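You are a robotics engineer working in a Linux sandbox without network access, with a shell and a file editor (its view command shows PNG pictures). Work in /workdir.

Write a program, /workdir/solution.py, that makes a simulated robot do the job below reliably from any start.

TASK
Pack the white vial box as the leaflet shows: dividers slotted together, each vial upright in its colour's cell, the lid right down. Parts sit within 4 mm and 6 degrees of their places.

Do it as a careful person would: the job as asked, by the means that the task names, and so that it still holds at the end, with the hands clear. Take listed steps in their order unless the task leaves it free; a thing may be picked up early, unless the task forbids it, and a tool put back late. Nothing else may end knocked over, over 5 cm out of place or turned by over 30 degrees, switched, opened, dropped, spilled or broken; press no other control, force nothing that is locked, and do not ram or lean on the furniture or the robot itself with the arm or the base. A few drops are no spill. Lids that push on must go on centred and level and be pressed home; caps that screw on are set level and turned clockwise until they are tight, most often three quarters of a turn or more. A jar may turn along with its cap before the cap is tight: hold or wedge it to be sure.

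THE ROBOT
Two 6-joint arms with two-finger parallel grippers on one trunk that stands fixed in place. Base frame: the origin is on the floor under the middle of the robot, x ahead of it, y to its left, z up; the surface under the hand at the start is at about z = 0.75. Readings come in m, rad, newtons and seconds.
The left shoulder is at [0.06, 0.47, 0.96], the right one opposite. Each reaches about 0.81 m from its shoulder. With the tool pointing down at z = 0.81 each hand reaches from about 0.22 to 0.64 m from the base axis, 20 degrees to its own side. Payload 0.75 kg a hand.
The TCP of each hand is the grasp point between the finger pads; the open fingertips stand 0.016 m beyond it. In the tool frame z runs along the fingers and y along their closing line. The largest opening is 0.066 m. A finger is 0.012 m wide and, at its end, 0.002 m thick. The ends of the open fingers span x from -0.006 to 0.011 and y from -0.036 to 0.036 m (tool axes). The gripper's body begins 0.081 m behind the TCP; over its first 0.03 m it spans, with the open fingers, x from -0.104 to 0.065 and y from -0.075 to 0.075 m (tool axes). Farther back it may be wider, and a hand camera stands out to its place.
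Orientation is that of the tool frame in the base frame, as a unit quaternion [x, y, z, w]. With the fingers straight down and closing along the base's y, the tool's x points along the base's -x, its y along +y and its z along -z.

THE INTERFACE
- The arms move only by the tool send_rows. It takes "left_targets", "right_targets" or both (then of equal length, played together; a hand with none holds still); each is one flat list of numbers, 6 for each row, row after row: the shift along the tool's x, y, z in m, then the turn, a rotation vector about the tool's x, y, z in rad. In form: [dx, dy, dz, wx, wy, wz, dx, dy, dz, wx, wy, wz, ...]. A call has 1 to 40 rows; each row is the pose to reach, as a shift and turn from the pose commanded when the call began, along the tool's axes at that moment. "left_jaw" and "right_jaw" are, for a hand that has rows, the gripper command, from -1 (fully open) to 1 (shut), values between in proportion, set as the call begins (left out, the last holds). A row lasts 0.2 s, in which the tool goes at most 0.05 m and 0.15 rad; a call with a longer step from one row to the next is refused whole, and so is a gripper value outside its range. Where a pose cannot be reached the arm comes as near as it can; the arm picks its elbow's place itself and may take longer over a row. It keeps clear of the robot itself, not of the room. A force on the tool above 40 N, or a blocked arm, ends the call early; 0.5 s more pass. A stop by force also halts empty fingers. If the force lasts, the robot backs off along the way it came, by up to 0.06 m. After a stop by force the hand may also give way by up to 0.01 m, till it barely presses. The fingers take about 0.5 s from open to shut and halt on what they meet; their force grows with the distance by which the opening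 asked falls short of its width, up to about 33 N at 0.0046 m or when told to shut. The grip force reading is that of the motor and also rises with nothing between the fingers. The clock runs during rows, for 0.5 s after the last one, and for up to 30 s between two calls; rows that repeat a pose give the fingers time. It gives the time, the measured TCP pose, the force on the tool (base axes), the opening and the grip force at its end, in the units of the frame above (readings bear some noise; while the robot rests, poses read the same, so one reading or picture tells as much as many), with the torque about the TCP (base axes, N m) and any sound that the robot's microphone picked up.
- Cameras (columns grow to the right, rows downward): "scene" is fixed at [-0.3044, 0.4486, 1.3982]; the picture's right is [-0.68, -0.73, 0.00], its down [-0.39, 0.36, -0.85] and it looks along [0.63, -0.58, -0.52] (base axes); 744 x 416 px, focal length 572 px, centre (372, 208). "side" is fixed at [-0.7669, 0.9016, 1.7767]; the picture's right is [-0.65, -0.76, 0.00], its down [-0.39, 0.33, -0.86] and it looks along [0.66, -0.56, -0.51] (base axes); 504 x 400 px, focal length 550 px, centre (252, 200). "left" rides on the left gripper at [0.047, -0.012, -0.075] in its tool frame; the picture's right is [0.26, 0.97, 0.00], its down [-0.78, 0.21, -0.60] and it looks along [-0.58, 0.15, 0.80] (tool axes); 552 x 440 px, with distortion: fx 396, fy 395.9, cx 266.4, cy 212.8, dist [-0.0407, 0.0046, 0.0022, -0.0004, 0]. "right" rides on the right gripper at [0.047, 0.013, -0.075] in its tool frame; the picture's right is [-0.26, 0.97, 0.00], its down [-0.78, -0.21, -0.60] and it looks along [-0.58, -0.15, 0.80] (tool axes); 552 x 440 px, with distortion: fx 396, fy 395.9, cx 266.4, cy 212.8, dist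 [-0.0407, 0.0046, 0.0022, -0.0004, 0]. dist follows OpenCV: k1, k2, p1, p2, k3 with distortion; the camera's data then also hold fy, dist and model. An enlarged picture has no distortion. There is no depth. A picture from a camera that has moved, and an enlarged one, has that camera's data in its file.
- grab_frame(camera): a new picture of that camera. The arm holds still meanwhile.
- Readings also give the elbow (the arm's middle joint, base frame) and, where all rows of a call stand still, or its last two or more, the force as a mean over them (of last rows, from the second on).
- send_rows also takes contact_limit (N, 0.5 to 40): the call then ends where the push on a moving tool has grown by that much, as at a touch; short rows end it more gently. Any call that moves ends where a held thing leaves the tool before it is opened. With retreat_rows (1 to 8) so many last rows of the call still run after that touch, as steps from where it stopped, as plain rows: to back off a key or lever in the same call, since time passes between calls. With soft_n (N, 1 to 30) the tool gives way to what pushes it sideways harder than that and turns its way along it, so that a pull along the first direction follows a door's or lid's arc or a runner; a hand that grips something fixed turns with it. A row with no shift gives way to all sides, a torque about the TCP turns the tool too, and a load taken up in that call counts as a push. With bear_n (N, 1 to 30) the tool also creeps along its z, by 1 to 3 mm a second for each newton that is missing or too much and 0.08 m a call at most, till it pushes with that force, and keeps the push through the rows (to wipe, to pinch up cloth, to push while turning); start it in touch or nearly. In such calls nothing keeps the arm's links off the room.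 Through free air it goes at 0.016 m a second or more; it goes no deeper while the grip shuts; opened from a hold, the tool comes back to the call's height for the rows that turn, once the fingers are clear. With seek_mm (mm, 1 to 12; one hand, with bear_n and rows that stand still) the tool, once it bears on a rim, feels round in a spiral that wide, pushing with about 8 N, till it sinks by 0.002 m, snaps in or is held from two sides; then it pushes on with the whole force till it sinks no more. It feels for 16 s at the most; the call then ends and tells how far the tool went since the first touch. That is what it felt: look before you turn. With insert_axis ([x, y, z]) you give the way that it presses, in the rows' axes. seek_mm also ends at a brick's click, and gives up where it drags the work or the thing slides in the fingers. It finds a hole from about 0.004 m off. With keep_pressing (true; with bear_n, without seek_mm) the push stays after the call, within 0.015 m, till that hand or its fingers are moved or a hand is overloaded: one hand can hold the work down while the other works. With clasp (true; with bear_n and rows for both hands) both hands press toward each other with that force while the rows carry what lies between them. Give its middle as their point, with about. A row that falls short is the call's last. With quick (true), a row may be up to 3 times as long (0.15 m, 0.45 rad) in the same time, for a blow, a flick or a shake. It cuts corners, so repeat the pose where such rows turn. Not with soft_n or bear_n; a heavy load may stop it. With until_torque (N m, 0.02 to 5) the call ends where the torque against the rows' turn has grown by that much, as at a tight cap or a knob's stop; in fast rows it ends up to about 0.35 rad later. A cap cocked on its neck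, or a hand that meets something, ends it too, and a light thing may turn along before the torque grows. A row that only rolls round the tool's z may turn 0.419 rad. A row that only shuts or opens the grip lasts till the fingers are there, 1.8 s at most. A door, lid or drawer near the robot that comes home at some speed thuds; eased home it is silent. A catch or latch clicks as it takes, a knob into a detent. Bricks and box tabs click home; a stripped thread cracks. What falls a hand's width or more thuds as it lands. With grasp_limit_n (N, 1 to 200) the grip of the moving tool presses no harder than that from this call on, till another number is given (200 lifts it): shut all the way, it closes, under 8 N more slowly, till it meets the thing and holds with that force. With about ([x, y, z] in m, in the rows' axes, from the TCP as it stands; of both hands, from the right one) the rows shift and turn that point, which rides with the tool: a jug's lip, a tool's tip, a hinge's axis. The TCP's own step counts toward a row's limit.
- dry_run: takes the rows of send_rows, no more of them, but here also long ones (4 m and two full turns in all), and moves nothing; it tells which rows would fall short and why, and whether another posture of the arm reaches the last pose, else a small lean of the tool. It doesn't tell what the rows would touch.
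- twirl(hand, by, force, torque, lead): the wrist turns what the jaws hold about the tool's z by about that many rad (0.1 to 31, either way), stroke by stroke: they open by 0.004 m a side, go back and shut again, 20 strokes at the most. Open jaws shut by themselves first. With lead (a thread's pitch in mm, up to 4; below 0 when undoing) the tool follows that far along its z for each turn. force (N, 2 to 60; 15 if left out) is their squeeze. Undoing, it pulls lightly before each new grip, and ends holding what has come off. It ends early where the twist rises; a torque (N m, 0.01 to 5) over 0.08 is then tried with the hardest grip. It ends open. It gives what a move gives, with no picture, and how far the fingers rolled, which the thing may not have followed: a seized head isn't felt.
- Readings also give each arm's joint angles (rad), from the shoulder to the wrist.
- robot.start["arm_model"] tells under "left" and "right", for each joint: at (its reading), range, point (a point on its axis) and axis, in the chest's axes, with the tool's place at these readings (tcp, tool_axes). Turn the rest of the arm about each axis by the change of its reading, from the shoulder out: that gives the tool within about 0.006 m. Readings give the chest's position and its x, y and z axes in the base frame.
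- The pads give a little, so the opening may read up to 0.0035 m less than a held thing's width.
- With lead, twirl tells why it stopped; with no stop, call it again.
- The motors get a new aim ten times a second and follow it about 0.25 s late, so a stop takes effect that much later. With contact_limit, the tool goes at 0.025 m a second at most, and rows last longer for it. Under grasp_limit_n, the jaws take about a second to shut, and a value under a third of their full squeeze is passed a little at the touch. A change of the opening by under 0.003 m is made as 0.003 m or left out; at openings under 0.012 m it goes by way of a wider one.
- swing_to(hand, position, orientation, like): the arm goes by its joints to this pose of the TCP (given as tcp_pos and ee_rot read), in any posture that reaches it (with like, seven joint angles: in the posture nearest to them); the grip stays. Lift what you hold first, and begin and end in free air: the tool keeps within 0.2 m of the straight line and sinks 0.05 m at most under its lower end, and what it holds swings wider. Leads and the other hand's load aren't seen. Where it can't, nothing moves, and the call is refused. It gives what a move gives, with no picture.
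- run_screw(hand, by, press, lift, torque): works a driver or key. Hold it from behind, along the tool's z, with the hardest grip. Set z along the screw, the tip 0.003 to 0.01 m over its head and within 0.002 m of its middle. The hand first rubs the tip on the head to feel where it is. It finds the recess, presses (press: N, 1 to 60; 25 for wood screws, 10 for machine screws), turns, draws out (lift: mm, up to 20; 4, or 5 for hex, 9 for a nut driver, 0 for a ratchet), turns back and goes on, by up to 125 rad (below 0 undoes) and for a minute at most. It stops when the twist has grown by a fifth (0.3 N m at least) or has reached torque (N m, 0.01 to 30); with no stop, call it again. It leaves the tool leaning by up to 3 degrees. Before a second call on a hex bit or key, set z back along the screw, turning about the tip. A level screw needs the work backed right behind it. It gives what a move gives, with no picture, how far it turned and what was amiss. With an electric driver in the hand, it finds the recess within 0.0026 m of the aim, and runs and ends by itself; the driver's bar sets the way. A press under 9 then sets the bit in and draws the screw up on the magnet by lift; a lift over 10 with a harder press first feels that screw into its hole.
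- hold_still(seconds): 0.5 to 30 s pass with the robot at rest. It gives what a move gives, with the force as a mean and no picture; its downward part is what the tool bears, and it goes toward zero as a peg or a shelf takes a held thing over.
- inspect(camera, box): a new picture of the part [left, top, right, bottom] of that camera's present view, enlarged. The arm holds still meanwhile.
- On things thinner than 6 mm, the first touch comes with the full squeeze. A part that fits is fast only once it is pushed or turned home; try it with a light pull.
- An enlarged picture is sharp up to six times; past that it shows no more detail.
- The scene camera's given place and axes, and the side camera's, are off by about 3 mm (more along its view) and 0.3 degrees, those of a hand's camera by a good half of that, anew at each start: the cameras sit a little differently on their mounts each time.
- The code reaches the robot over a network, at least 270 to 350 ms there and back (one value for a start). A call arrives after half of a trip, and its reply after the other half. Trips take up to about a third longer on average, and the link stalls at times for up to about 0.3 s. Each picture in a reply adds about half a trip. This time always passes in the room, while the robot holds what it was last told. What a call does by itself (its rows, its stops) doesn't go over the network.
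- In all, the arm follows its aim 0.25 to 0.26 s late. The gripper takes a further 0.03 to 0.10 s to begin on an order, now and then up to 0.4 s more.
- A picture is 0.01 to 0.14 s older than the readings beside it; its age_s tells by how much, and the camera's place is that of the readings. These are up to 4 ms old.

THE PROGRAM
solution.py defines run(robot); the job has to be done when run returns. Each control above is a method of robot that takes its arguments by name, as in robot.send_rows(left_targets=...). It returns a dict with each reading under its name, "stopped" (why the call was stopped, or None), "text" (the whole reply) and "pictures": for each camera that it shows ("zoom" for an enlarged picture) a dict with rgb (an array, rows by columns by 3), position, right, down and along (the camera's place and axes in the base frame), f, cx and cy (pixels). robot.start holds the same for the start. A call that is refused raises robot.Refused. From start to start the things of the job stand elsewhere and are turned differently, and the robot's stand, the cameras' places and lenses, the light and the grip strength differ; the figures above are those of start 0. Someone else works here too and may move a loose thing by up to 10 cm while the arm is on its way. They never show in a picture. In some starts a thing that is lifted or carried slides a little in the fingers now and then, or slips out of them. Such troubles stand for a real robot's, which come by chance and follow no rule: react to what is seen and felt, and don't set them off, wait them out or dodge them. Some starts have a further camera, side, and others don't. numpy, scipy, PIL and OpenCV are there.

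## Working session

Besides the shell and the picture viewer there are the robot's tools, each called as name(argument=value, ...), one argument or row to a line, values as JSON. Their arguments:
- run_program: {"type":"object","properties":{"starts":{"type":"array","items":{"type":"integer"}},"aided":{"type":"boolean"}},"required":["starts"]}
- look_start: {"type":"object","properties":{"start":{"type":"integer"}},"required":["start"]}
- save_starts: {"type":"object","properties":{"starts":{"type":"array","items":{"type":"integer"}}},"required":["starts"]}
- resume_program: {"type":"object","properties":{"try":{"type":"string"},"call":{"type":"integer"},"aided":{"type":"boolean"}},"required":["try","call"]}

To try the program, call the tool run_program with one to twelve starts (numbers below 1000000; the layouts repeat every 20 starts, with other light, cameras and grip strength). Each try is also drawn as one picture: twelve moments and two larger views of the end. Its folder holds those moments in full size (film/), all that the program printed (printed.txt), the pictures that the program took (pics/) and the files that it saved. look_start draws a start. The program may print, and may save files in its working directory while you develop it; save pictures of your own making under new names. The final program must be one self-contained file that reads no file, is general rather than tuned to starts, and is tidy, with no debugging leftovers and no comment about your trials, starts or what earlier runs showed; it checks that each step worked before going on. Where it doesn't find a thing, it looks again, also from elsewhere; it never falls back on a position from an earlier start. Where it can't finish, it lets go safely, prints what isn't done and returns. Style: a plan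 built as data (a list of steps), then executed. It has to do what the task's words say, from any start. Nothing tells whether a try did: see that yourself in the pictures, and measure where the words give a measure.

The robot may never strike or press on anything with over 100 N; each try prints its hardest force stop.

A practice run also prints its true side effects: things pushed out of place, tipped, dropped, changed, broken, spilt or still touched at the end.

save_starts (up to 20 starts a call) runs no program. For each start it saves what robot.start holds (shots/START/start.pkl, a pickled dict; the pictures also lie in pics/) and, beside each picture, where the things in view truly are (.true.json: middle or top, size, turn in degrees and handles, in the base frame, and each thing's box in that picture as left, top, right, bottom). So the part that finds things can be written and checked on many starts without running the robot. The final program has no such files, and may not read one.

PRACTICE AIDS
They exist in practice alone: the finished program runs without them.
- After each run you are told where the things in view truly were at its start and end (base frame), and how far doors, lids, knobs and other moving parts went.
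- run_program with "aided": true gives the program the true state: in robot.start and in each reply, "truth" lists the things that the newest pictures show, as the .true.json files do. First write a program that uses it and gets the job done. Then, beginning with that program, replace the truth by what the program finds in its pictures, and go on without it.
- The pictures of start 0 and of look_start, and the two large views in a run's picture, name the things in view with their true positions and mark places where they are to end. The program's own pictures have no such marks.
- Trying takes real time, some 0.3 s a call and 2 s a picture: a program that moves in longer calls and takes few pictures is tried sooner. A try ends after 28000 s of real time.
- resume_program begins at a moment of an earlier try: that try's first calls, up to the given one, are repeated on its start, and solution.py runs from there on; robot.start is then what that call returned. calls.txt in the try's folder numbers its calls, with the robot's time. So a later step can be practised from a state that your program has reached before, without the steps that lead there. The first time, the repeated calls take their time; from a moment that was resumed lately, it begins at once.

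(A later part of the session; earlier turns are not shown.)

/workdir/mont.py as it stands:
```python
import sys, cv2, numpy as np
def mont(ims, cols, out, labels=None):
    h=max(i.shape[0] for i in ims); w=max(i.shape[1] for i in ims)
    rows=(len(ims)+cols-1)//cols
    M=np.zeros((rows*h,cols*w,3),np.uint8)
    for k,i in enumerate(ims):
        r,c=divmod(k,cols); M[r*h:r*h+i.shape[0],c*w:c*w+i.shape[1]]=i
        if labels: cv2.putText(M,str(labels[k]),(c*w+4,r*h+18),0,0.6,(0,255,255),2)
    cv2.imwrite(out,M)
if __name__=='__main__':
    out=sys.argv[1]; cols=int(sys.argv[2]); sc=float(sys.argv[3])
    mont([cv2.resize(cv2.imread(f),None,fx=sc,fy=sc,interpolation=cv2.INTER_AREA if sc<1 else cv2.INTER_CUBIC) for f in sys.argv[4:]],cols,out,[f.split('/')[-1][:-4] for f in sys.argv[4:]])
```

```bash
cd /workdir && ls runs/025_start11 | head -30; cat runs/025_start11/log.txt | head -70; cat runs/025_start11/printed.txt
```

```text
calls.txt
film
film.png
log.txt
o01.jpg
o01.pkl
pics
printed.txt
solution.py
[  0     0] ==== find the things
[ 17    36]   move [300. 340. 950.] miss [-1.3  2.6  0.9] [ 0.2 -0.3  0.1] gap 66.0
[ 26    55]   move [ 300. -340.  950.] miss [-1.9 -2.3 -5.7] [ 0.3  0.5 -0.3] gap 66.0
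[ 34    71]      box None [477.5  -9.1 750. ] -96 0.72
[ 34    71]      stand None [445.6 241.9 750. ] 90 0.84
[ 34    71]      holder None [ 429.5 -246.1  750. ] -98 0.79
[ 34    71]      lid None [ 554.1 -178.1  754.2] 36 0.58
[ 34    71]      long None [ 422.3 -224.9  755. ] -98 0.74
[ 34    71]      short None [ 364.1 -170.5  755. ] -98 0.79
[ 34    71]      short None [ 355.2 -235.9  755. ] -98 0.82
[ 34    71]      short None [ 346.2 -301.3  754.9] -98 0.81
[ 34    71]      vial blue [478.7 217.  754. ] 0 0.0
[ 34    71]      vial blue [414.7 267.  754. ] 0 0.0
[ 34    71]      vial red [478.7 268.  754. ] 0 0.0
[ 34    71]      vial yellow [413.7 317.  754. ] 0 0.0
[ 34    71]      vial green [477.7 442.  750. ] 0 0.0
[ 34    71]      vial green [440.3 126.1 750. ] 0 0.0
[ 34    71]      vial yellow [479.3 168.1 754. ] 0 0.0
[ 34    71]      vial red [414.3 218.1 754. ] 0 0.0
[ 34    71] ==== draw the box near
[ 35    82]   move [300. 340. 950.] miss [ 1.8  2.8 -4.8] [ 0.4  0.3 -0. ] gap 66.0
[ 36    86]   move [472. -61. 862.] miss [-0.1  0.6 -2.6] [ 0.2 -0.   0.5] gap 66.0
[ 37    86] o01 right
[ 37    86]      box  [ 0.7 -0.9  0.9  0.4 -0.  -0.2] sup 0.84 n 203 sd [0.1 0.1 0.2 0.1 0.2 0.1]
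[ 38    88]   move [477. -50. 838.] miss [ 0.2 -0.5 -3. ] [ 0.  -0.1  0.2] gap 66.0
[ 39    90]   glide z 67.9 miss [-1.5 -0.6 -1. ] rot [ 0.2 -0.3  0. ] F [1.4 0.1 2.5]
[ 40    92]   glide z 60.4 miss [-0.2 -0.1 -0.5] rot [ 0.3 -0.3  0.1] F [0.9 1.4 2. ]
[ 41    93]   glide z 47.9 miss [0.6 0.3 1.5] rot [ 0.1 -0.1 -0. ] F [1.1 0.6 2.8]
[ 42    94]   glide z 42.1 miss [ 1.1  0.3 -0.2] rot [-0. -0.  0.] F [0.4 0.5 2.7]
[ 43    97]   grip 0 -> 55.0 7.8
[ 45   104]   move [ 374. -146.  810.] miss [-1.1 -0.8 -1.2] [ 0.3 -0.3 -0.1] gap 55.0
[ 46   105]   glide z 6.5 miss [-1.2 -1.  -3.5] rot [ 0.4 -0.7  0. ] F [5.5 4.2 0.5]
[ 46   105] PRINT draw the box near: it came down on something
[ 46   105] ==== draw the box near
[ 46   105] ==== long divider
[ 46   105] PRINT long divider: the box is out of reach
[ 46   105] ==== long divider
[ 46   105] PRINT long divider: the box is out of reach
[ 46   105] ==== long divider
[ 46   105] PRINT long divider: the box is out of reach
[ 46   105] ==== long divider
[ 46   105] PRINT long divider: the box is out of reach
[ 46   105] PRINT Not done: long divider, short divider 1, short divider 2, short divider 3, red vial 1, red vial 2, yellow vial 1, yellow vial 2, green vial 1, green vial 2, blue vial 1, blue vial 2, lid
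[ 46   105] cpu 30.194428991
draw the box near: it came down on something
long divider: the box is out of reach
long divider: the box is out of reach
long divider: the box is out of reach
long divider: the box is out of reach
Not done: long divider, short divider 1, short divider 2, short divider 3, red vial 1, red vial 2, yellow vial 1, yellow vial 2, green vial 1, green vial 2, blue vial 1, blue vial 2, lid
```

```bash
cd /workdir && for s in 2 3 5; do echo "#### $s"; awk '/==== lid/,0' runs/025_start$s/log.txt; done
```

```text
#### 2
[515   882] ==== lid
[516   885]   move [ 437. -380.  866.] miss [-1.4 -0.5 -0.4] [ 0.1 -0.1 -0.3] gap 65.8
[517   885] o53 right
[517   885]      lid  [-3.6 -3.3  1.3  1.   0.6 -0.2] sup 0.73 n 144 sd [0.3 0.5 0.3 0.6 0.5 0.1]
[518   888]   move [ 446. -388.  839.] miss [-0.8 -2.1  0.6] [ 0.1 -0.  -0. ] gap 65.8
[519   889]   glide z 66.2 miss [ 0.5  0.8 -0.1] rot [ 0.  -0.1 -0.1] F [ 1.  -0.2  2.5]
[520   891]   glide z 58.8 miss [-0.1  0.9  0.3] rot [ 0.  -0.1 -0.1] F [ 0.7 -0.4  0.8]
[521   893]   move [ 446. -388.  839.] miss [-0.1 -2.2  1.5] [-0.2 -0.2 -0.1] gap 65.8
[522   894]   glide z 67.2 miss [-0.4  0.4 -1.1] rot [-0.1 -0.2 -0.1] F [0.9 0.2 2. ]
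[523   896]   glide z 58.0 miss [-0.   1.7  1.1] rot [ 0.  -0.2 -0. ] F [ 1.8 -0.7  2. ]
[524   898]   move [ 446. -388.  839.] miss [-0.8 -1.2  0.8] [ 0.1  0.1 -0.1] gap 65.8
[525   899]   glide z 65.9 miss [-0.2  0.4  0.3] rot [ 0.2  0.1 -0.2] F [ 1.  -0.2  1.6]
[526   901]   glide z 59.2 miss [ 0.4 -0.4  0. ] rot [ 0.1  0.1 -0.2] F [ 1.  -0.1  2.1]
[527   902]   glide z 48.4 miss [-0.  -0.3 -0.2] rot [ 0.2  0.  -0.2] F [0.9 0.4 1.5]
[528   904]   glide z 41.0 miss [-0.8 -0.4 -0.8] rot [ 0.2 -0.  -0.3] F [1.1 0.2 2.5]
[529   906]   grip 0 -> 60.9 13.0
[530   908]   move [ 441. -383.  831.] miss [-0.3 -0.6  1.1] [0.1 0.  0.1] gap 60.9
[531   909]   move [ 441. -383.  901.] miss [-1.3 -1.2 -0.3] [-0.1 -0.1 -0.1] gap 60.9
[532   911]   move [ 269. -267.  901.] miss [-1.3 -1.8 -0.8] [-0.4  0.2 -0.1] gap 60.9
[533   911] o54 right
[533   911]      box  [-2.3  1.7  0.  -0.1  0.2  0.1] sup 0.60 n 103 sd [0.3 0.5 0.7 0.3 0.2 0.3]
[533   911]      long  [-0. -0.  0.  0.  0.  0.] sup 0.51 n 2 sd [0.3 0.3 0.4 0.5 0.5 0.2]
[533   911]      short  [-0.  -0.  -0.   0.  -0.   0.2] sup 0.54 n 3 sd [0.3 0.3 0.4 0.5 0.5 1.6]
[533   911]      short  [0. 0. 0. 0. 0. 0.] sup 0.00 n 0 sd [0.3 0.3 0.4 0.5 0.5 2. ]
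[533   911]      short  [0. 0. 0. 0. 0. 0.] sup 0.00 n 0 sd [0.3 0.3 0.4 0.5 0.5 2. ]
[533   911]      lid HELD [ 0.3 -0.1 -3.1  0.   0.4  0. ] sup 0.71 n 157 sd [0.2 0.2 0.2 0.2 0.3 0.1]
[534   914]   move [ 382. -175.  913.] miss [-0.1  0.7  0.4] [ 0.1 -0.1  0.3] gap 60.9
[535   916]   move [ 387. -178.  902.] miss [-1.4 -1.   0. ] [ 0.1 -0.1  0.1] gap 60.9
[536   917]   glide z 90.9 miss [ 0.6 -0.6  0.1] rot [ 0.1 -0.1 -0.1] F [1.9 0.2 2.3]
[537   919]   glide z 83.9 miss [0.6 0.3 0.1] rot [ 0.1 -0.1 -0.2] F [ 0.9 -0.2  2.1]
[538   920]   glide z 72.9 miss [-0.1 -0.3 -0.9] rot [ 0.1 -0.1 -0.1] F [1.2 1.  1.6]
[539   922]   glide z 59.0 miss [0.4 0.2 1. ] rot [ 0.  -0.2 -0.1] F [-0.2  0.6  1.9]
[540   923]   glide z 54.1 miss [-1.9 -0.6 -6.1] rot [-0.3  0.1 -0.2] F [-0.5 -1.6 11.3]
[540   923] PRINT lid short 0.02409792485709772
[541   926]   grip 66.0 -> 66.1 0.0
[542   927]   move [ 385. -174.  886.] miss [ 0.8 -1.5  0.5] [ 0.1 -0.1  0. ] gap 66.1
[543   927] o55 right
[543   927]      lid  [-0.1  0.8 -3.2 -0.6  0.   0. ] sup 0.27 n 148 sd [0.9 0.9 1.2 1.  1.3 0.9]
[543   927]      box  [ 1.2 -4.5 -0.4  0.1  0.   0. ] sup 0.00 n 0 sd [1.2 1.2 1.  0.3 0.3 0.9]
[543   927] PRINT The box is packed.
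[543   927] cpu 61.153059697
#### 3
[537   858] ==== lid
[538   861]   move [ 486. -208.  866.] miss [0.  1.5 0.8] [ 0.1 -0.2  0. ] gap 65.8
[539   861] o56 right
[539   861]      lid  [-0.3  0.2 -2.2  0.4  0.5 -0.4] sup 0.69 n 151 sd [0.3 0.6 0.3 0.7 0.6 0.1]
[540   863]   move [ 492. -211.  833.] miss [-2.   1.9 -0.4] [-0.   0.1  0. ] gap 65.8
[541   865]   glide z 60.5 miss [ 0.  -0.9 -0.5] rot [-0.1  0.   0.1] F [1.2 1.  2.3]
[542   866]   glide z 51.6 miss [0.5 0.2 1.4] rot [ 0.1 -0.1  0.1] F [1.5 0.4 0.7]
[543   868]   glide z 43.1 miss [-0.2 -0.5 -1.1] rot [-0.  -0.   0.1] F [ 0.9 -0.8  2.6]
[544   869]   glide z 34.3 miss [-0.3 -0.6 -0.3] rot [-0.2  0.2  0. ] F [1.9 0.3 2. ]
[545   871]   grip 0 -> 60.7 12.7
[546   873]   move [ 487. -207.  825.] miss [0.4 0.8 3.1] [ 0.5 -0.4 -0.1] gap 60.7
[547   874]   move [ 486. -207.  901.] miss [0.3 1.1 2.6] [ 0.3 -0.4 -0. ] gap 60.7
[548   877]   move [ 211. -137.  901.] miss [ 1.9 -0.4 -2. ] [0.1 0.4 0.4] gap 60.7
[549   877] o57 right
[549   877]      box  [ 0.1  1.9  0.2 -0.1  0.1  0.1] sup 0.64 n 97 sd [0.3 0.6 0.8 0.3 0.2 0.3]
[549   877]      long  [-0.  0. -0. -0. -0. -0.] sup 0.56 n 2 sd [0.3 0.3 0.4 0.5 0.5 0.2]
[549   877]      short  [0. 0. 0. 0. 0. 0.] sup 0.00 n 0 sd [0.3 0.3 0.4 0.5 0.5 2. ]
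[549   877]      short  [-0.  -0.   0.   0.  -0.  -0.1] sup 0.71 n 4 sd [0.3 0.3 0.4 0.5 0.5 1.5]
[549   877]      short  [0. 0. 0. 0. 0. 0.] sup 0.00 n 0 sd [0.3 0.3 0.4 0.5 0.5 2. ]
[549   877]      lid HELD [ 1.6 -0.1  0.6  0.2 -0.2 -0.1] sup 0.67 n 164 sd [0.2 0.2 0.1 0.2 0.3 0.1]
[550   880]   move [345. -85. 909.] miss [-0.2  0.5  0. ] [ 0.  -0.3 -0.2] gap 60.7
[551   881]   move [350. -88. 898.] miss [-1.7 -0.3 -1.2] [ 0.   0.1 -0.1] gap 60.7
[552   882]   glide z 91.2 miss [-0.1  0.7 -0. ] rot [0.  0.1 0.2] F [0.7 1.  1.8]
[553   884]   glide z 83.0 miss [0.2 0.1 1.2] rot [0.  0.2 0.3] F [0.8 0.2 2.2]
[554   886]   glide z 72.4 miss [ 0.3  0.1 -0.2] rot [0.  0.2 0.3] F [0.7 1.  2.1]
[555   887]   glide z 60.9 miss [ 0.1 -0.5 -0.8] rot [0.1 0.2 0.4] F [0.8 0.  2.3]
[556   889]   glide z 54.8 miss [-0.4 -1.  -6.6] rot [-0.2  0.6  0.3] F [ 0.7 -1.5 11.5]
[556   889] PRINT lid short 0.02460864844487598
[557   890]   grip 66.0 -> 66.0 0.0
[558   892]   move [344. -85. 875.] miss [ 0.7 -0.8  1.5] [ 0.4 -0.  -0.1] gap 66.0
[559   892] o58 right
[559   892]      lid  [-0.3 -0.2  2.3  0.1  0.6 -0.1] sup 0.25 n 156 sd [0.9 0.9 1.  0.8 0.7 0.9]
[559   892]      box  [ 2.   1.2  0.3 -0.   0.  -0.3] sup 0.00 n 0 sd [1.  1.1 0.9 0.3 0.3 0.9]
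[559   892] PRINT The box is packed.
[559   892] cpu 47.474732801
#### 5
[479   765] ==== lid
[480   771]   move [ 494. -368.  866.] miss [1.3 0.  0.1] [-0.2  0.  -0.3] gap 65.7
[481   771] o51 right
[481   771]      lid  [ 2.2  2.4  2.3  0.6  1.1 -0.2] sup 0.82 n 148 sd [0.3 0.4 0.3 0.5 0.5 0.1]
[482   773]   move [ 492. -374.  839.] miss [-0.5 -0.6 -0.7] [-0.2 -0.1  0.1] gap 65.7
[483   774]   glide z 66.3 miss [-0.2  1.3 -0. ] rot [-0.2 -0.1  0.1] F [ 0.8 -0.4  2. ]
[484   776]   glide z 58.4 miss [ 0.6 -0.5  0.9] rot [-0.1 -0.1  0.1] F [-0.2  0.1  2.2]
[485   778]   move [ 492. -374.  839.] miss [-0.9  0.1 -0.7] [ 0.1 -0.1  0.1] gap 65.7
[486   780]   glide z 66.6 miss [-0.5  0.4 -0.2] rot [ 0.1 -0.1  0.1] F [ 0.8 -0.4  2.1]
[487   781]   glide z 58.2 miss [ 0.5 -0.3  1.1] rot [ 0.1 -0.1  0.1] F [ 1.2 -0.3  2.2]
[488   783]   glide z 49.0 miss [-0.5 -0.5 -0.7] rot [ 0.1 -0.2  0.1] F [1.1 1.  2.3]
[489   784]   glide z 40.3 miss [ 0.4 -0.4  0. ] rot [ 0.1 -0.1  0.1] F [-0.6  0.4  2.2]
[490   786]   grip 0 -> 61.1 12.7
[491   788]   move [ 486. -370.  830.] miss [ 0.8 -0.2  1.5] [ 0.1  0.1 -0.2] gap 61.1
[492   789]   move [ 485. -369.  903.] miss [1.4 0.4 1.1] [0.1 0.2 0.1] gap 61.1
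[493   794]   move [ 285. -264.  900.] miss [-0.9 -0.6 -1.1] [-0.4  0.2  0.2] gap 61.1
[494   794] o52 right
[494   794]      box  [-1.1  0.3  0.2 -0.  -0.1 -0.1] sup 0.71 n 89 sd [0.3 0.6 0.8 0.3 0.2 0.4]
[494   794]      long  [ 0.  0. -0. -0. -0. -0.] sup 0.77 n 2 sd [0.3 0.3 0.4 0.5 0.5 0.2]
[494   794]      short  [0. 0. 0. 0. 0. 0.] sup 0.00 n 0 sd [0.3 0.3 0.4 0.5 0.5 2. ]
[494   794]      short  [-0.  -0.  -0.   0.  -0.   0.1] sup 0.05 n 4 sd [0.3 0.3 0.4 0.5 0.5 1.9]
[494   794]      short  [0. 0. 0. 0. 0. 0.] sup 0.00 n 0 sd [0.3 0.3 0.4 0.5 0.5 2. ]
[494   794]      lid HELD [-1.  -0.1  0.2  0.1 -0.3 -0.1] sup 0.70 n 159 sd [0.2 0.2 0.1 0.2 0.3 0.1]
[495   796]   move [ 415. -201.  908.] miss [2.1 0.9 0.2] [0.3 0.  0.2] gap 61.1
[496   798]   move [ 419. -205.  897.] miss [-0.4 -0.1 -1.5] [ 0.1 -0.   0. ] gap 61.1
[497   799]   glide z 89.9 miss [-0.8  0.7  1.3] rot [ 0.1 -0.   0. ] F [1.3 0.6 2.6]
[498   801]   glide z 84.2 miss [ 0.2 -0.7 -0. ] rot [ 0.1 -0.   0. ] F [0.3 0.2 0.9]
[499   802]   glide z 72.2 miss [ 0.5 -0.4 -0. ] rot [ 0.1 -0.   0. ] F [1.5 0.5 2.3]
[500   804]   glide z 60.7 miss [ 0.3 -0.2 -0.5] rot [ 0.1 -0.   0. ] F [1.  0.6 2. ]
[501   806]   glide z 48.4 miss [-0.2  0.4 -0.2] rot [-0.  -0.1  0. ] F [0.1 0.1 1.9]
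[502   807]   glide z 38.2 miss [-0.3  0.3  0. ] rot [-0.  -0.1  0.2] F [0.5 0.7 2.1]
[503   808]   glide z 34.2 miss [-0.8  0.2 -4. ] rot [-0.1 -0.   0. ] F [ 0.3 -0.8  9.5]
[503   808] PRINT lid short 0.003961819611578488
[504   810]   grip 66.0 -> 66.0 0.0
[505   812]   move [ 415. -202.  858.] miss [-0.   0.4  0.4] [-0.2 -0.2  0.2] gap 66.0
[506   813]   move [ 415. -202.  866.] miss [ 0.2 -0.2  0.7] [-0. -0. -0.] gap 66.0
[507   813] o53 right
[507   813]      lid  [ 0.2 -0.   0.8 -0.3  0.7 -0. ] sup 0.68 n 153 sd [0.9 0.9 1.  0.5 0.5 0.9]
[507   813]      box  [-1.1  0.2  0.1  0.  -0.  -0. ] sup 0.00 n 0 sd [1.  1.  0.9 0.3 0.3 0.9]
[507   813] PRINT The box is packed.
[507   813] cpu 29.97304677
```

View /workdir/runs/025_start11/film.png

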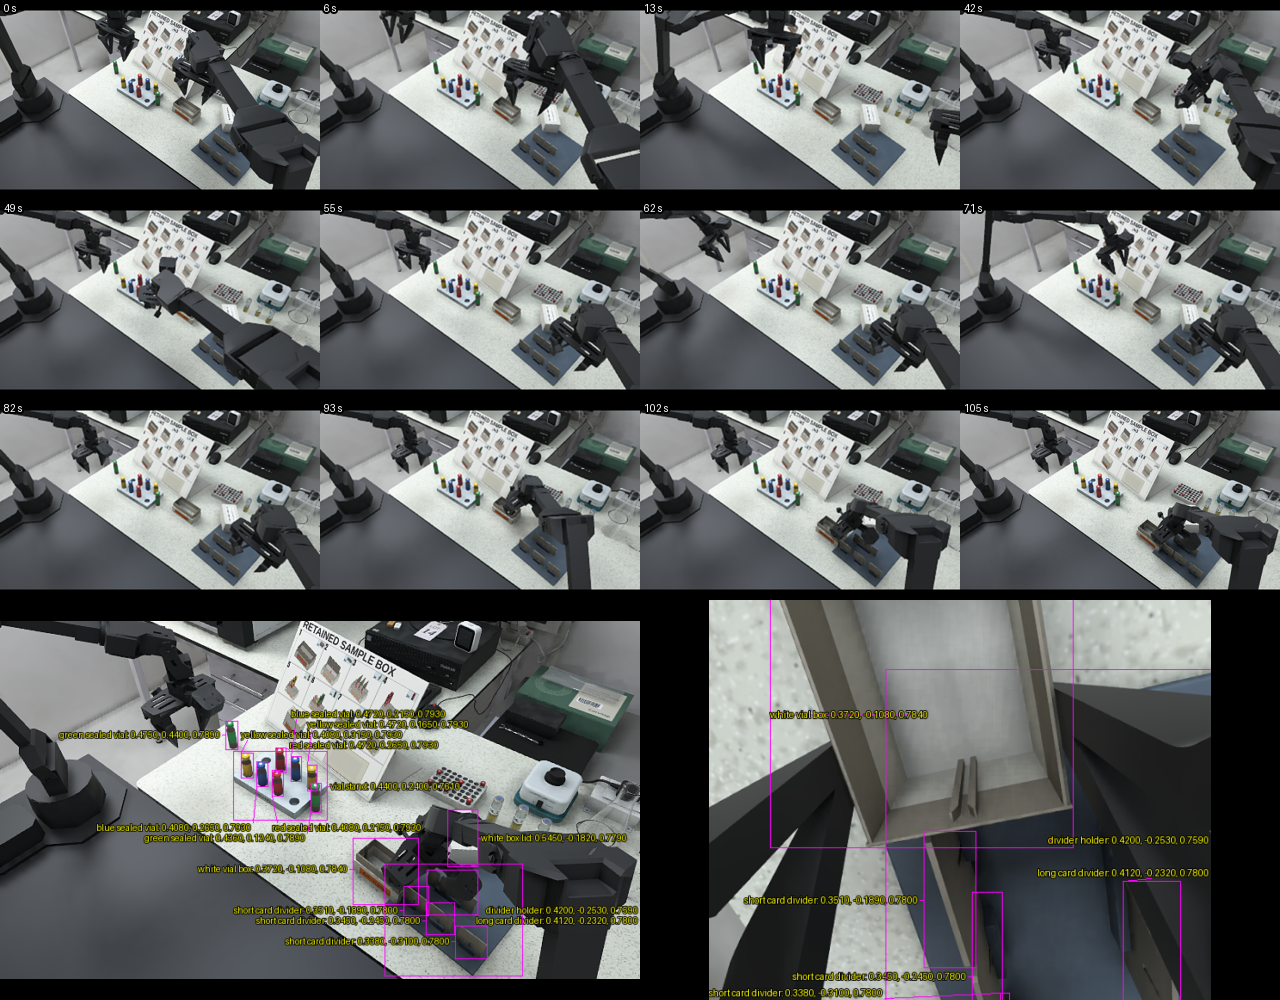

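```bash
cd /workdir && cat rep.py dev.py lay.py | head -120; ls shots/11 shots/11/pics
```

```text
# offline replay of survey data (runs 015/016) + truth
from dev import *
import pickle,glob
from lay import layout
STANDS={2:(.34,.09),10:(.34,.24),12:(.39,.19),16:(.34,.24)}
def truth(i):
    L=layout(i); T={}
    def P(t,z): return shift(*t['centre'][:2],z)@turn(z=t['yaw']*DEG)
    for t in L:
        n=t['name']
        if n=='white vial box': T['box']=P(t,.75)
        if n.startswith('long'): T['long']=P(t,.755); T['holder']=P(t,.75)@shift(.02,.01)
        if n=='white box lid': T['lid']=P(t,t['centre'][2]-.0255); T['lidtilt']=t['tilt']
        if n=='vial stand': T['stand']=P(t,.75)
        if 'sealed' in n: T.setdefault('vials',[]).append((n.split()[0],np.array(t['centre'])))
    if 'stand' not in T: T['stand']=shift(*STANDS[i],.75)@turn(z=-np.pi/2)
    return T
class Replay:
    def __init__(s,i):
        s.start=pickle.load(open(f'/workdir/shots/{i}/start.pkl','rb'))
        s.files=sorted(glob.glob(f'/workdir/runs/01[56]_start{i}/pics/*zoom.png')); s.k=0
    def inspect(s,camera,box):
        s.k+=1; return {'pictures':{'zoom':pic(s.files[s.k-1])}}
ORDER='LRRRRRRRRLLLLLLL'
def views(i,arms=None):
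    r=Replay(i); A={'L':Arm(r,'left'),'R':Arm(r,'right')}; V=[]
    for a in A.values():
        if hasattr(a,'find_fingers'): a.find_fingers()
    for h,f in zip(ORDER,r.files):
        a=A[h]; q=a.solve(campose(pic(f))@inv(a.given_mount),0.0)
        if q is not None: a.joints=q
        V.append(a.look())
    return A,V
def calibrated(i):
    A,V=views(i); found,box,stand=pickle.load(open(f'/workdir/v/cal{i}.pkl','rb'))
    for a,f in zip(A.values(),found*Calibration.DOUBT): a.offset,a.mount=f[:6],turn(*f[6:])@a.plain_mount
    return A,[v.arm.rebase(v) for v in V],Body(BOX,box),Body(STAND,stand)
S=spread(1,1,1,1)
def err(T,b):
    e=to_step(inv(T)@b.world())/S; return f'{np.hypot(*e[:2]):.0f},{wrap(e[5],180):.0f}'
import glob,json,cv2,numpy as np,sys,os
np.set_printoptions(precision=2,suppress=True,linewidth=200)
def load_src(upto='99'):
    g={}
    for f in sorted(glob.glob('/workdir/src/*.py')):
        if os.path.basename(f)[:2]<=upto: exec(compile(open(f).read(),f,'exec'),g)
    return g
G=load_src(); globals().update({k:v for k,v in G.items() if not k.startswith('__')})
from mont import mont
def pic(path):
    c=json.load(open(path[:-4]+'.json')); c['rgb']=cv2.imread(path)[...,::-1].copy(); return c
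def campose(c): return pose(c['position'],square_up(np.array([c['right'],c['down'],c['along']]).T))
def draw(view,probes,sc=1):
    im=cv2.resize(np.clip(view.rgb[...,::-1]*1.0*150/np.percentile(view.rgb,80),0,255).astype(np.uint8),None,fx=sc,fy=sc,interpolation=cv2.INTER_CUBIC)
    for p in probes:
        if p.view is not view: continue
        for u,h in zip(p.pixels,p.hits):
            u=((u+.5)*sc-.5)*16
            cv2.circle(im,(int(u[0]),int(u[1])),20,(0,255,0) if h>.4 else (0,0,255),-1,cv2.LINE_AA,4)
    return im
import json,glob,numpy as np
def layout(i):
    seen=[]
    for f in glob.glob(f'/workdir/shots/{i}/pics/*.true.json'):
        for t in json.load(open(f))['things']:
            if not any(t['name']==s['name'] and t['centre']==s['centre'] for s in seen): seen.append(t)
    return seen
shots/11:
pics
start.pkl

shots/11/pics:
000_left.json
000_left.png
000_left.true.json
000_right.json
000_right.png
000_right.true.json
000_scene.json
000_scene.png
000_scene.true.json
000_side.json
000_side.png
000_side.true.json
```

```bash
cd /workdir && awk '/==== long/,/==== short divider 1/' runs/025_start2/log.txt | cut -c1-170
```

```text
[ 33    69] ==== long divider
[ 34    94]   move [300. 340. 950.] miss [-0.8  0.2 -2.2] [0.5 0.3 0.1] gap 66.1
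[ 35    97]   move [ 325. -407.  866.] miss [ 0.4  1.  -1. ] [ 0.2  0.1 -0.1] gap 66.1
[ 36    97] o01 right
[ 36    97]      long  [-0.1 -0.1 -0.  -0.2  0.  -0.1] sup 0.61 n 105 sd [0.5 0.2 0.2 0.3 0.2 0.1]
[ 36    97]      holder  [ 1.9  2.6  0.6 -0.3 -0.3  0.3] sup 0.85 n 105 sd [0.2 0.1 0.3 0.1 0.2 0.1]
[ 37    99]   move [ 334. -413.  838.] miss [0.2 0.3 0.6] [ 0.  -0.1  0.1] gap 14.0
[ 38   101]   glide z 65.7 miss [-0.4 -0.8 -0. ] rot [ 0.2 -0.2  0. ] F [-0.4 -0.1  2.2]
[ 39   102]   glide z 58.4 miss [ 1.  -0.1  0.3] rot [ 0.4 -0.2 -0. ] F [0.7 1.2 0.8]
[ 40   104]   glide z 50.6 miss [-0.4  0.2 -0.3] rot [ 0.2 -0.3 -0.1] F [ 1.3 -0.1  2.2]
[ 41   105]   glide z 45.0 miss [-0.5  0.5 -0.2] rot [ 0.2 -0.3 -0.1] F [0.1 0.2 2.3]
[ 42   107]   grip 0 -> 1.0 29.1
[ 43   109]   move [ 328. -409.  835.] miss [ 0.  -1.2 -1.3] [-0.2  0.1  0.1] gap 1.0
[ 44   110]   move [ 328. -408.  905.] miss [ 0.5 -0.9 -2.1] [-0.1  0.1  0.3] gap 1.0
[ 45   112]   move [ 389. -207.  905.] miss [ 1.7 -1.9 -0.2] [0.2 0.1 0.1] gap 1.0
[ 46   112] o02 right
[ 46   112]      box  [ 0.5  1.6  1.  -0.2  0.3  0.1] sup 0.65 n 204 sd [0.2 0.1 0.2 0.1 0.2 0.1]
[ 46   112]      long HELD [-0.2 -0.  -0.  -0.2  1.1  0.1] sup 0.66 n 32 sd [0.5 0.2 1.  0.2 0.7 0.3]
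[ 47   115]   move [ 390. -203.  878.] miss [-0.1  0.1 -0.6] [-0.1  0.1 -0.2] gap 1.0
[ 48   116]   glide z 66.6 miss [-0.4 -0.5  0.2] rot [-0.1  0.  -0.2] F [-0.3  1.2  2.2]
[ 49   118]   glide z 60.0 miss [-0.6 -0.1 -0.2] rot [ 0.  -0.1 -0.2] F [0.3 0.6 1.2]
[ 50   120]   glide z 54.6 miss [-0.1 -3.5 -8. ] rot [-0.6  0.2 -0.1] F [-0.9  1.9 14.1]
[ 50   120] PRINT long divider: the divider came down on the rim
[ 50   120] ==== long divider
[ 51   121]   move [ 393. -211.  905.] miss [ 0.2  1.9 -1.6] [-0.2  0.   0.1] gap 1.0
[ 52   122]   move [ 391. -208.  904.] miss [ 1.5  0.5 -0.2] [-0.1 -0.   0.1] gap 1.0
[ 53   122] o03 right
[ 53   122]      box  [ 1.8 -0.2  0.9 -0.2  0.3 -0.5] sup 0.63 n 204 sd [0.2 0.1 0.2 0.1 0.2 0.1]
[ 53   122]      long HELD [-0.   0.  -0.  -0.   0.1  0. ] sup 0.65 n 32 sd [0.5 0.2 1.  0.2 0.7 0.3]
[ 54   125]   move [ 390. -205.  878.] miss [-1.1 -0.3 -0.8] [-0.2  0.   0.1] gap 1.0
[ 55   126]   glide z 67.0 miss [ 0.8  1.  -0.4] rot [-0.3  0.   0. ] F [-0.5  0.4  2.2]
[ 56   127]   glide z 59.0 miss [-0.5 -0.5  0.6] rot [-0.3 -0.  -0.2] F [0.9 1.9 1.8]
[ 57   129]   glide z 54.4 miss [-0.7 -4.7 -7.8] rot [-0.8  0.5  0.1] F [-0.4  1.8 15.3]
[ 57   129] PRINT long divider: the divider came down on the rim
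[ 57   129] ==== long divider
[ 58   131]   move [ 393. -212.  905.] miss [-1.   2.2 -0.3] [-0.2 -0.1 -0. ] gap 1.0
[ 59   132]   move [ 391. -210.  904.] miss [ 1.1  0.5 -1. ] [-0.1  0.2  0. ] gap 1.0
[ 60   132] o04 right
[ 60   132]      box  [ 0.9  0.1  1.  -0.2  0.3 -0.3] sup 0.65 n 202 sd [0.2 0.1 0.2 0.1 0.2 0.1]
[ 60   132]      long HELD [ 0.  0. -0.  0.  0.  0.] sup 0.67 n 32 sd [0.5 0.2 1.  0.2 0.7 0.3]
[ 61   134]   move [ 390. -206.  878.] miss [-0.8 -0.2 -0.5] [-0.  -0.1  0.2] gap 1.0
[ 62   136]   glide z 67.5 miss [ 0.1  0.4 -0.8] rot [-0.  -0.1  0.1] F [-0.1  0.   2.8]
[ 63   137]   glide z 59.0 miss [0.5 0.7 0.7] rot [-0.1 -0.2  0.1] F [-0.1  0.6  2.9]
[ 64   139]   glide z 46.5 miss [ 0.6 -1.1  0.2] rot [-0.  -0.1  0. ] F [-0.1  1.4  2. ]
[ 65   142]   move [ 392. -213.  840.] miss [ 0.1 -0.3  0.4] [-0.1  0.1 -0.2] gap 1.0
[ 66   143]   glide z 24.7 miss [-0.2 -0.6 -0.6] rot [-0.1  0.1 -0.1] F [0.2 0.1 2.7]
[ 67   145]   glide z 13.8 miss [0.2 0.2 0.3] rot [-0.2  0.1 -0.2] F [ 0.8 -0.2  1.4]
[ 68   146]   glide z 7.2 miss [-0.4 -0.5 -2.1] rot [-0.3  0.1 -0.2] F [ 0.2 -1.3  4.4]
[ 69   148]   grip 13.1 -> 12.9 0.1
[ 70   150]   move [ 392. -212.  832.] miss [-0.5 -0.6  0.5] [-0.  -0.   0.1] gap 12.9
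[ 71   151]   move [ 393. -212.  866.] miss [ 0.2 -1.  -0.1] [-0.1 -0.1  0.2] gap 12.9
[ 72   151] o05 right
[ 72   151]      box  [ 0.9  2.3  0.9 -0.2  0.4 -0.2] sup 0.68 n 184 sd [0.1 0.1 0.2 0.1 0.1 0.1]
[ 72   151]      long  [-0.  -0.2  0.  -0.1 -0.   0. ] sup 0.71 n 39 sd [0.3 0.1 0.4 0.2 0.4 0.2]
[ 72   151] ==== short divider 1
```

```bash
cd /workdir && for s in 2 3 5; do echo "#### $s"; cat runs/025_start$s/printed.txt; done; awk '/==== long/,/==== short divider 1/' runs/025_start3/log.txt | cut -c1-170 | tail -42
```

```text
#### 2
long divider: the divider came down on the rim
long divider: the divider came down on the rim
lid short 0.02409792485709772
The box is packed.
#### 3
long divider: the divider came down on the rim
lid short 0.02460864844487598
The box is packed.
#### 5
short divider 3: the divider sticks 21 mm above its place
short divider 3: the divider sticks 21 mm above its place
lid short 0.003961819611578488
The box is packed.
[ 51   106]   move [ 308. -306.  866.] miss [-0.7  2.1 -0.6] [-0.   0.3 -0. ] gap 66.0
[ 52   106] o03 right
[ 52   106]      long  [-0.2 -0.1  0.  -0.  -0.  -0.1] sup 0.67 n 106 sd [0.7 0.2 0.2 0.2 0.2 0.1]
[ 52   106]      holder  [ 0.4  0.1  0.1 -0.2 -0.   0.2] sup 0.87 n 115 sd [0.2 0.1 0.3 0.1 0.2 0.1]
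[ 53   108]   move [ 315. -308.  838.] miss [-0.8  1.4 -0. ] [-0.1 -0.1  0.2] gap 14.3
[ 54   109]   glide z 65.0 miss [0.2 0.1 0.2] rot [-0.1 -0.1  0.2] F [1.2 0.5 2.4]
[ 55   111]   glide z 57.5 miss [ 0.7 -0.4  0.6] rot [ 0.1 -0.   0.2] F [1.2 0.9 3.2]
[ 56   112]   glide z 50.6 miss [ 0.1 -1.  -1. ] rot [-0.1 -0.   0.2] F [1.  1.1 2.5]
[ 57   114]   glide z 44.1 miss [ 0.4 -0.5  0. ] rot [-0.   0.   0.3] F [1.2 1.5 2.6]
[ 58   115]   grip 0 -> 1.0 28.9
[ 59   117]   move [ 308. -306.  834.] miss [ 0.1 -0.3 -0.3] [-0.  -0.2 -0.1] gap 1.0
[ 60   118]   move [ 308. -305.  905.] miss [-0.5  1.2 -0.7] [-0.2 -0.1  0. ] gap 1.0
[ 61   120]   move [ 342. -116.  904.] miss [3.4 0.3 1.3] [ 0.  -0.  -0.1] gap 1.0
[ 62   120] o04 right
[ 62   120]      box  [ 0.3  0.1  0.1 -0.1  0.3  0. ] sup 0.78 n 217 sd [0.2 0.1 0.2 0.1 0.2 0.1]
[ 62   120]      long HELD [ 1.6 -0.1  0.2  0.1 -0.2  0.1] sup 0.64 n 31 sd [0.5 0.2 1.  0.2 0.8 0.3]
[ 63   123]   move [ 339. -113.  878.] miss [ 1.  -0.7 -1.8] [-0.2  0.1 -0.1] gap 1.0
[ 64   124]   glide z 65.5 miss [-0.2 -0.6  0.4] rot [-0.1 -0.  -0. ] F [0.3 0.5 2.2]
[ 65   126]   glide z 58.3 miss [0.6 0.4 0.6] rot [-0.1  0.  -0.1] F [0.9 1.1 3.2]
[ 66   127]   glide z 52.4 miss [-2.1 -3.8 -6.5] rot [-0.2  0.6  0.2] F [ 1.4  2.2 14.6]
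[ 66   127] PRINT long divider: the divider came down on the rim
[ 66   127] ==== long divider
[ 67   129]   move [ 343. -120.  905.] miss [0.2 1.5 0.2] [-0.   0.  -0.1] gap 1.0
[ 68   130]   move [ 342. -117.  904.] miss [1.1 1.1 0.9] [-0.2  0.1  0.1] gap 1.0
[ 69   130] o05 right
[ 69   130]      box  [ 3.1 -0.4  0.3 -0.1  0.3 -0.3] sup 0.72 n 215 sd [0.2 0.1 0.2 0.1 0.2 0.1]
[ 69   130]      long HELD [ 0.2 -0.  -0.  -0.  -0.2  0. ] sup 0.71 n 32 sd [0.5 0.2 1.  0.2 0.7 0.3]
[ 70   132]   move [ 338. -117.  878.] miss [-1.1 -0.7 -1.4] [-0.1  0.1 -0. ] gap 1.0
[ 71   133]   glide z 66.3 miss [ 0.8 -0.2 -0.2] rot [-0.1  0.1  0. ] F [0.3 0.6 2.2]
[ 72   135]   glide z 57.6 miss [0.2 0.5 1.5] rot [-0.   0.1  0.1] F [0.6 1.1 2.6]
[ 73   136]   glide z 46.7 miss [ 1.5 -0.9 -0.7] rot [0.  0.3 0.1] F [-0.4  0.9  2. ]
[ 74   139]   move [ 341. -122.  840.] miss [-0.4 -0.3  0.1] [-0.2  0.3 -0.2] gap 1.0
[ 75   141]   glide z 24.6 miss [-0.1  0.2 -1.2] rot [-0.1  0.3 -0.1] F [0.8 1.2 2.2]
[ 76   142]   glide z 12.8 miss [0.2 0.1 0.6] rot [-0.1  0.4 -0.1] F [2.  0.9 3.2]
[ 77   144]   glide z 4.1 miss [-0.2 -0.   0.3] rot [-0.2  0.3 -0. ] F [0.9 0.3 1.3]
[ 78   145]   grip 13.1 -> 13.0 0.0
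[ 79   147]   move [ 341. -123.  831.] miss [0.1 0.3 2.2] [ 0.1 -0.2 -0.1] gap 13.0
[ 80   148]   move [ 341. -123.  866.] miss [1.3 1.8 0.9] [ 0.1 -0.1  0. ] gap 13.0
[ 81   148] o06 right
[ 81   148]      box  [ 1.9  1.8  0.   0.   0.3 -0. ] sup 0.68 n 222 sd [0.2 0.1 0.3 0.2 0.1 0.1]
[ 81   148]      long  [ 0.  -0.1  0.  -0.1  0.  -0. ] sup 0.68 n 84 sd [0.3 0.2 0.4 0.2 0.5 0.1]
[ 81   148] ==== short divider 1
```

```bash
cd /workdir && for s in 2 3 5; do echo "#### $s"; grep -E "====|  box  " runs/025_start$s/log.txt | cut -c1-75 | awk '/====/{printf "\n%s: ", substr($0,18); next} {match($0,/box  \[[^]]*\]/); printf "%s ", substr($0,RSTART+5,RLENGTH-5)}'; echo; done
```

```text
#### 2

find the things: 
draw the box near: 
long divider: [ 0.5  1.6  1.  -0.2  0.3  0.1] 
long divider: [ 1.8 -0.2  0.9 -0.2  0.3 -0.5] 
long divider: [ 0.9  0.1  1.  -0.2  0.3 -0.3] [ 0.9  2.3  0.9 -0.2  0.4 -0.2] 
short divider 1: [-0.3 -1.9  1.4 -0.   0.2 -0.1] [ 0.8  0.2  1.2 -0.1  0.2  0. ] 
short divider 2: [ 0.1  0.3  1.  -0.   0.1 -0. ] [ 0.8  1.9  1.  -0.   0.   1.3] 
short divider 3: [-0.1 -0.6  1.2  0.1  0.1  0.1] [ 1.6  1.2  1.1  0.   0.1 -0.6] 
red vial 1: [ 0.1 -0.5  0.2 -0.  -0.2  0. ] [-1.1  0.6  0.9 -0.1  0.   0.1] 
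red vial 2: [ 0.2  0.1  0.7 -0.   0.2  0. ] [-0.3 -0.4  0.6 -0.3  0.2 -0.3] 
yellow vial 1: [ 1.1 -0.3  0.1 -0.1 -0.1  0.3] [-0.7  0.2  0.7 -0.2 -0.   0. ] 
yellow vial 2: [-0.   0.2  0.4  0.   0.1  0. ] [-0.7 -0.4  0.9 -0.4  0.1 -0. ] 
green vial 1: [ 1.4 -0.2  0.5 -0.1  0.   0. ] [-0.7  0.2  0.7 -0.1  0.   0. ] 
green vial 2: [ 0.4 -0.2  0.4 -0.1  0.  -0. ] [-0.6  0.3  0.8  0.1 -0.   0. ] 
blue vial 1: [ 0.6 -0.7  0.1  0.1 -0.1  0.1] [-0.1  0.2  0.3 -0.1  0.  -0.2] 
blue vial 2: [ 0.9  1.6  0.4 -0.2  0.2  0.1] [ 0.2  0.3  0.3 -0.1  0.2  0.1] 
lid: [-2.3  1.7  0.  -0.1  0.2  0.1] [ 1.2 -4.5 -0.4  0.1  0.   0. ] 
#### 3

find the things: 
draw the box near: [ 0.7 -0.3 -0.1 -0.1  0.1  0.1] [-0.9  2.4  0.1 -0.   0.1  0.1] 
long divider: [ 0.3  0.1  0.1 -0.1  0.3  0. ] 
long divider: [ 3.1 -0.4  0.3 -0.1  0.3 -0.3] [ 1.9  1.8  0.   0.   0.3 -0. ] 
short divider 1: [-0.8 -1.4  0.4  0.2  0.1  0. ] [-0.1  0.4  0.3  0.1  0.1  0.6] 
short divider 2: [ 0.3  0.   0.4  0.1  0.1 -0. ] [ 2.3 -0.1  0.3  0.   0.   1.5] 
short divider 3: [-0.9  2.7  0.  -0.2  0.1  0. ] [ 0.5  2.7  0.1 -0.2  0.1  0.1] 
red vial 1: [ 1.3 -0.4 -0.1 -0.   0.2  0. ] [-0.4  0.8  0.1 -0.1  0.1 -0.6] 
red vial 2: [-0.1  0.2 -0.1 -0.1  0.1 -0.2] [-0.2  1.3 -0.1 -0.1  0.  -0.8] 
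yellow vial 1: [-1.1 -2.1 -0.4  0.1 -0.1 -0.2] [-0.8 -0.1  0.2  0.1 -0.1  0.4] 
yellow vial 2: [ 0.5  0.5  0.2  0.   0.  -0. ] [-0.6 -0.5  0.3  0.1  0.1 -0.1] 
green vial 1: [ 0.5  0.2 -0.2  0.   0.   0.1] [-0.1 -0.2 -0.2 -0.  -0.1 -0. ] 
green vial 2: [ 0.4  0.3 -0.2 -0.1  0.   0. ] [-0.3 -0.3  0.  -0.  -0.1  0. ] 
blue vial 1: [-0.3  0.5 -0.1  0.1 -0.1  0. ] [-0.  -0.4 -0.   0.   0.   0. ] 
blue vial 2: [ 1.7  0.6  0.  -0.1  0.1 -0.1] [-0.3 -0.2 -0.  -0.1  0.2  0.1] 
lid: [ 0.1  1.9  0.2 -0.1  0.1  0.1] [ 2.   1.2  0.3 -0.   0.  -0.3] 
#### 5

find the things: 
draw the box near: 
long divider: [-0.1  0.2  0.8  0.1 -0.3 -0.1] [-1.7 -0.3  0.6  0.1 -0.4 -0.3] 
short divider 1: [ 1.1 -0.5  1.  -0.   0.1  0. ] [-0.5 -0.   1.1 -0.   0.1  0.2] 
short divider 2: [-0.3  0.3  0.7 -0.   0.1  0. ] [-0.5  1.   0.7 -0.1 -0.   1.8] 
short divider 3: [-0.5 -0.3  1.1 -0.   0.1 -0. ] 
short divider 3: [ 2.3  0.7  1.1  0.   0.  -0. ] 
short divider 3: [ 2.2  1.9  1.2 -0.  -0.1 -0.1] [ 0.9  1.3  1.2 -0.   0.  -1.3] 
red vial 1: [-0.6 -0.6  0.1  0.2  0.1  0.1] [ 0.8  0.2  0.4  0.3  0.2 -0. ] 
red vial 2: [-0.9  0.   0.   0.2  0.1 -0. ] [ 0.8 -0.2  0.5  0.2  0.2 -0. ] 
yellow vial 1: [-0.6 -0.3  0.5  0.2  0.3  0. ] [ 0.5  0.1  0.7  0.2  0.1 -0. ] 
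yellow vial 2: [-0.9  0.4  0.3  0.3  0.1 -0. ] [ 0.9 -0.1  0.6  0.2  0.  -0. ] 
green vial 1: [-0.5 -0.2  0.4  0.1  0.2  0. ] [ 0.5 -0.2  0.9  0.2  0.2 -0.1] 
green vial 2: [-0.8  0.7  0.7 -0.1 -0.1  0. ] [ 0.2  0.5  0.8 -0.1 -0.   0. ] 
blue vial 1: [-0.7 -0.3  0.4  0.4 -0.3 -0. ] [-0.4 -0.7  0.4  0.2 -0.3  0.1] 
blue vial 2: [ 0.8  0.7  0.4 -0.1 -0.1 -0.1] [ 0.   0.1  0.4 -0.1 -0.1  0. ] 
lid: [-1.1  0.3  0.2 -0.  -0.1 -0.1] [-1.1  0.2  0.1  0.  -0.  -0. ] 
```

```bash
cd /workdir && python3 mont.py v/a.png 3 1 runs/025_start2/o02.jpg runs/025_start2/o03.jpg runs/025_start2/o05.jpg runs/025_start3/o04.jpg runs/025_start3/o05.jpg runs/025_start3/o06.jpg
```

```text
(no output)
```

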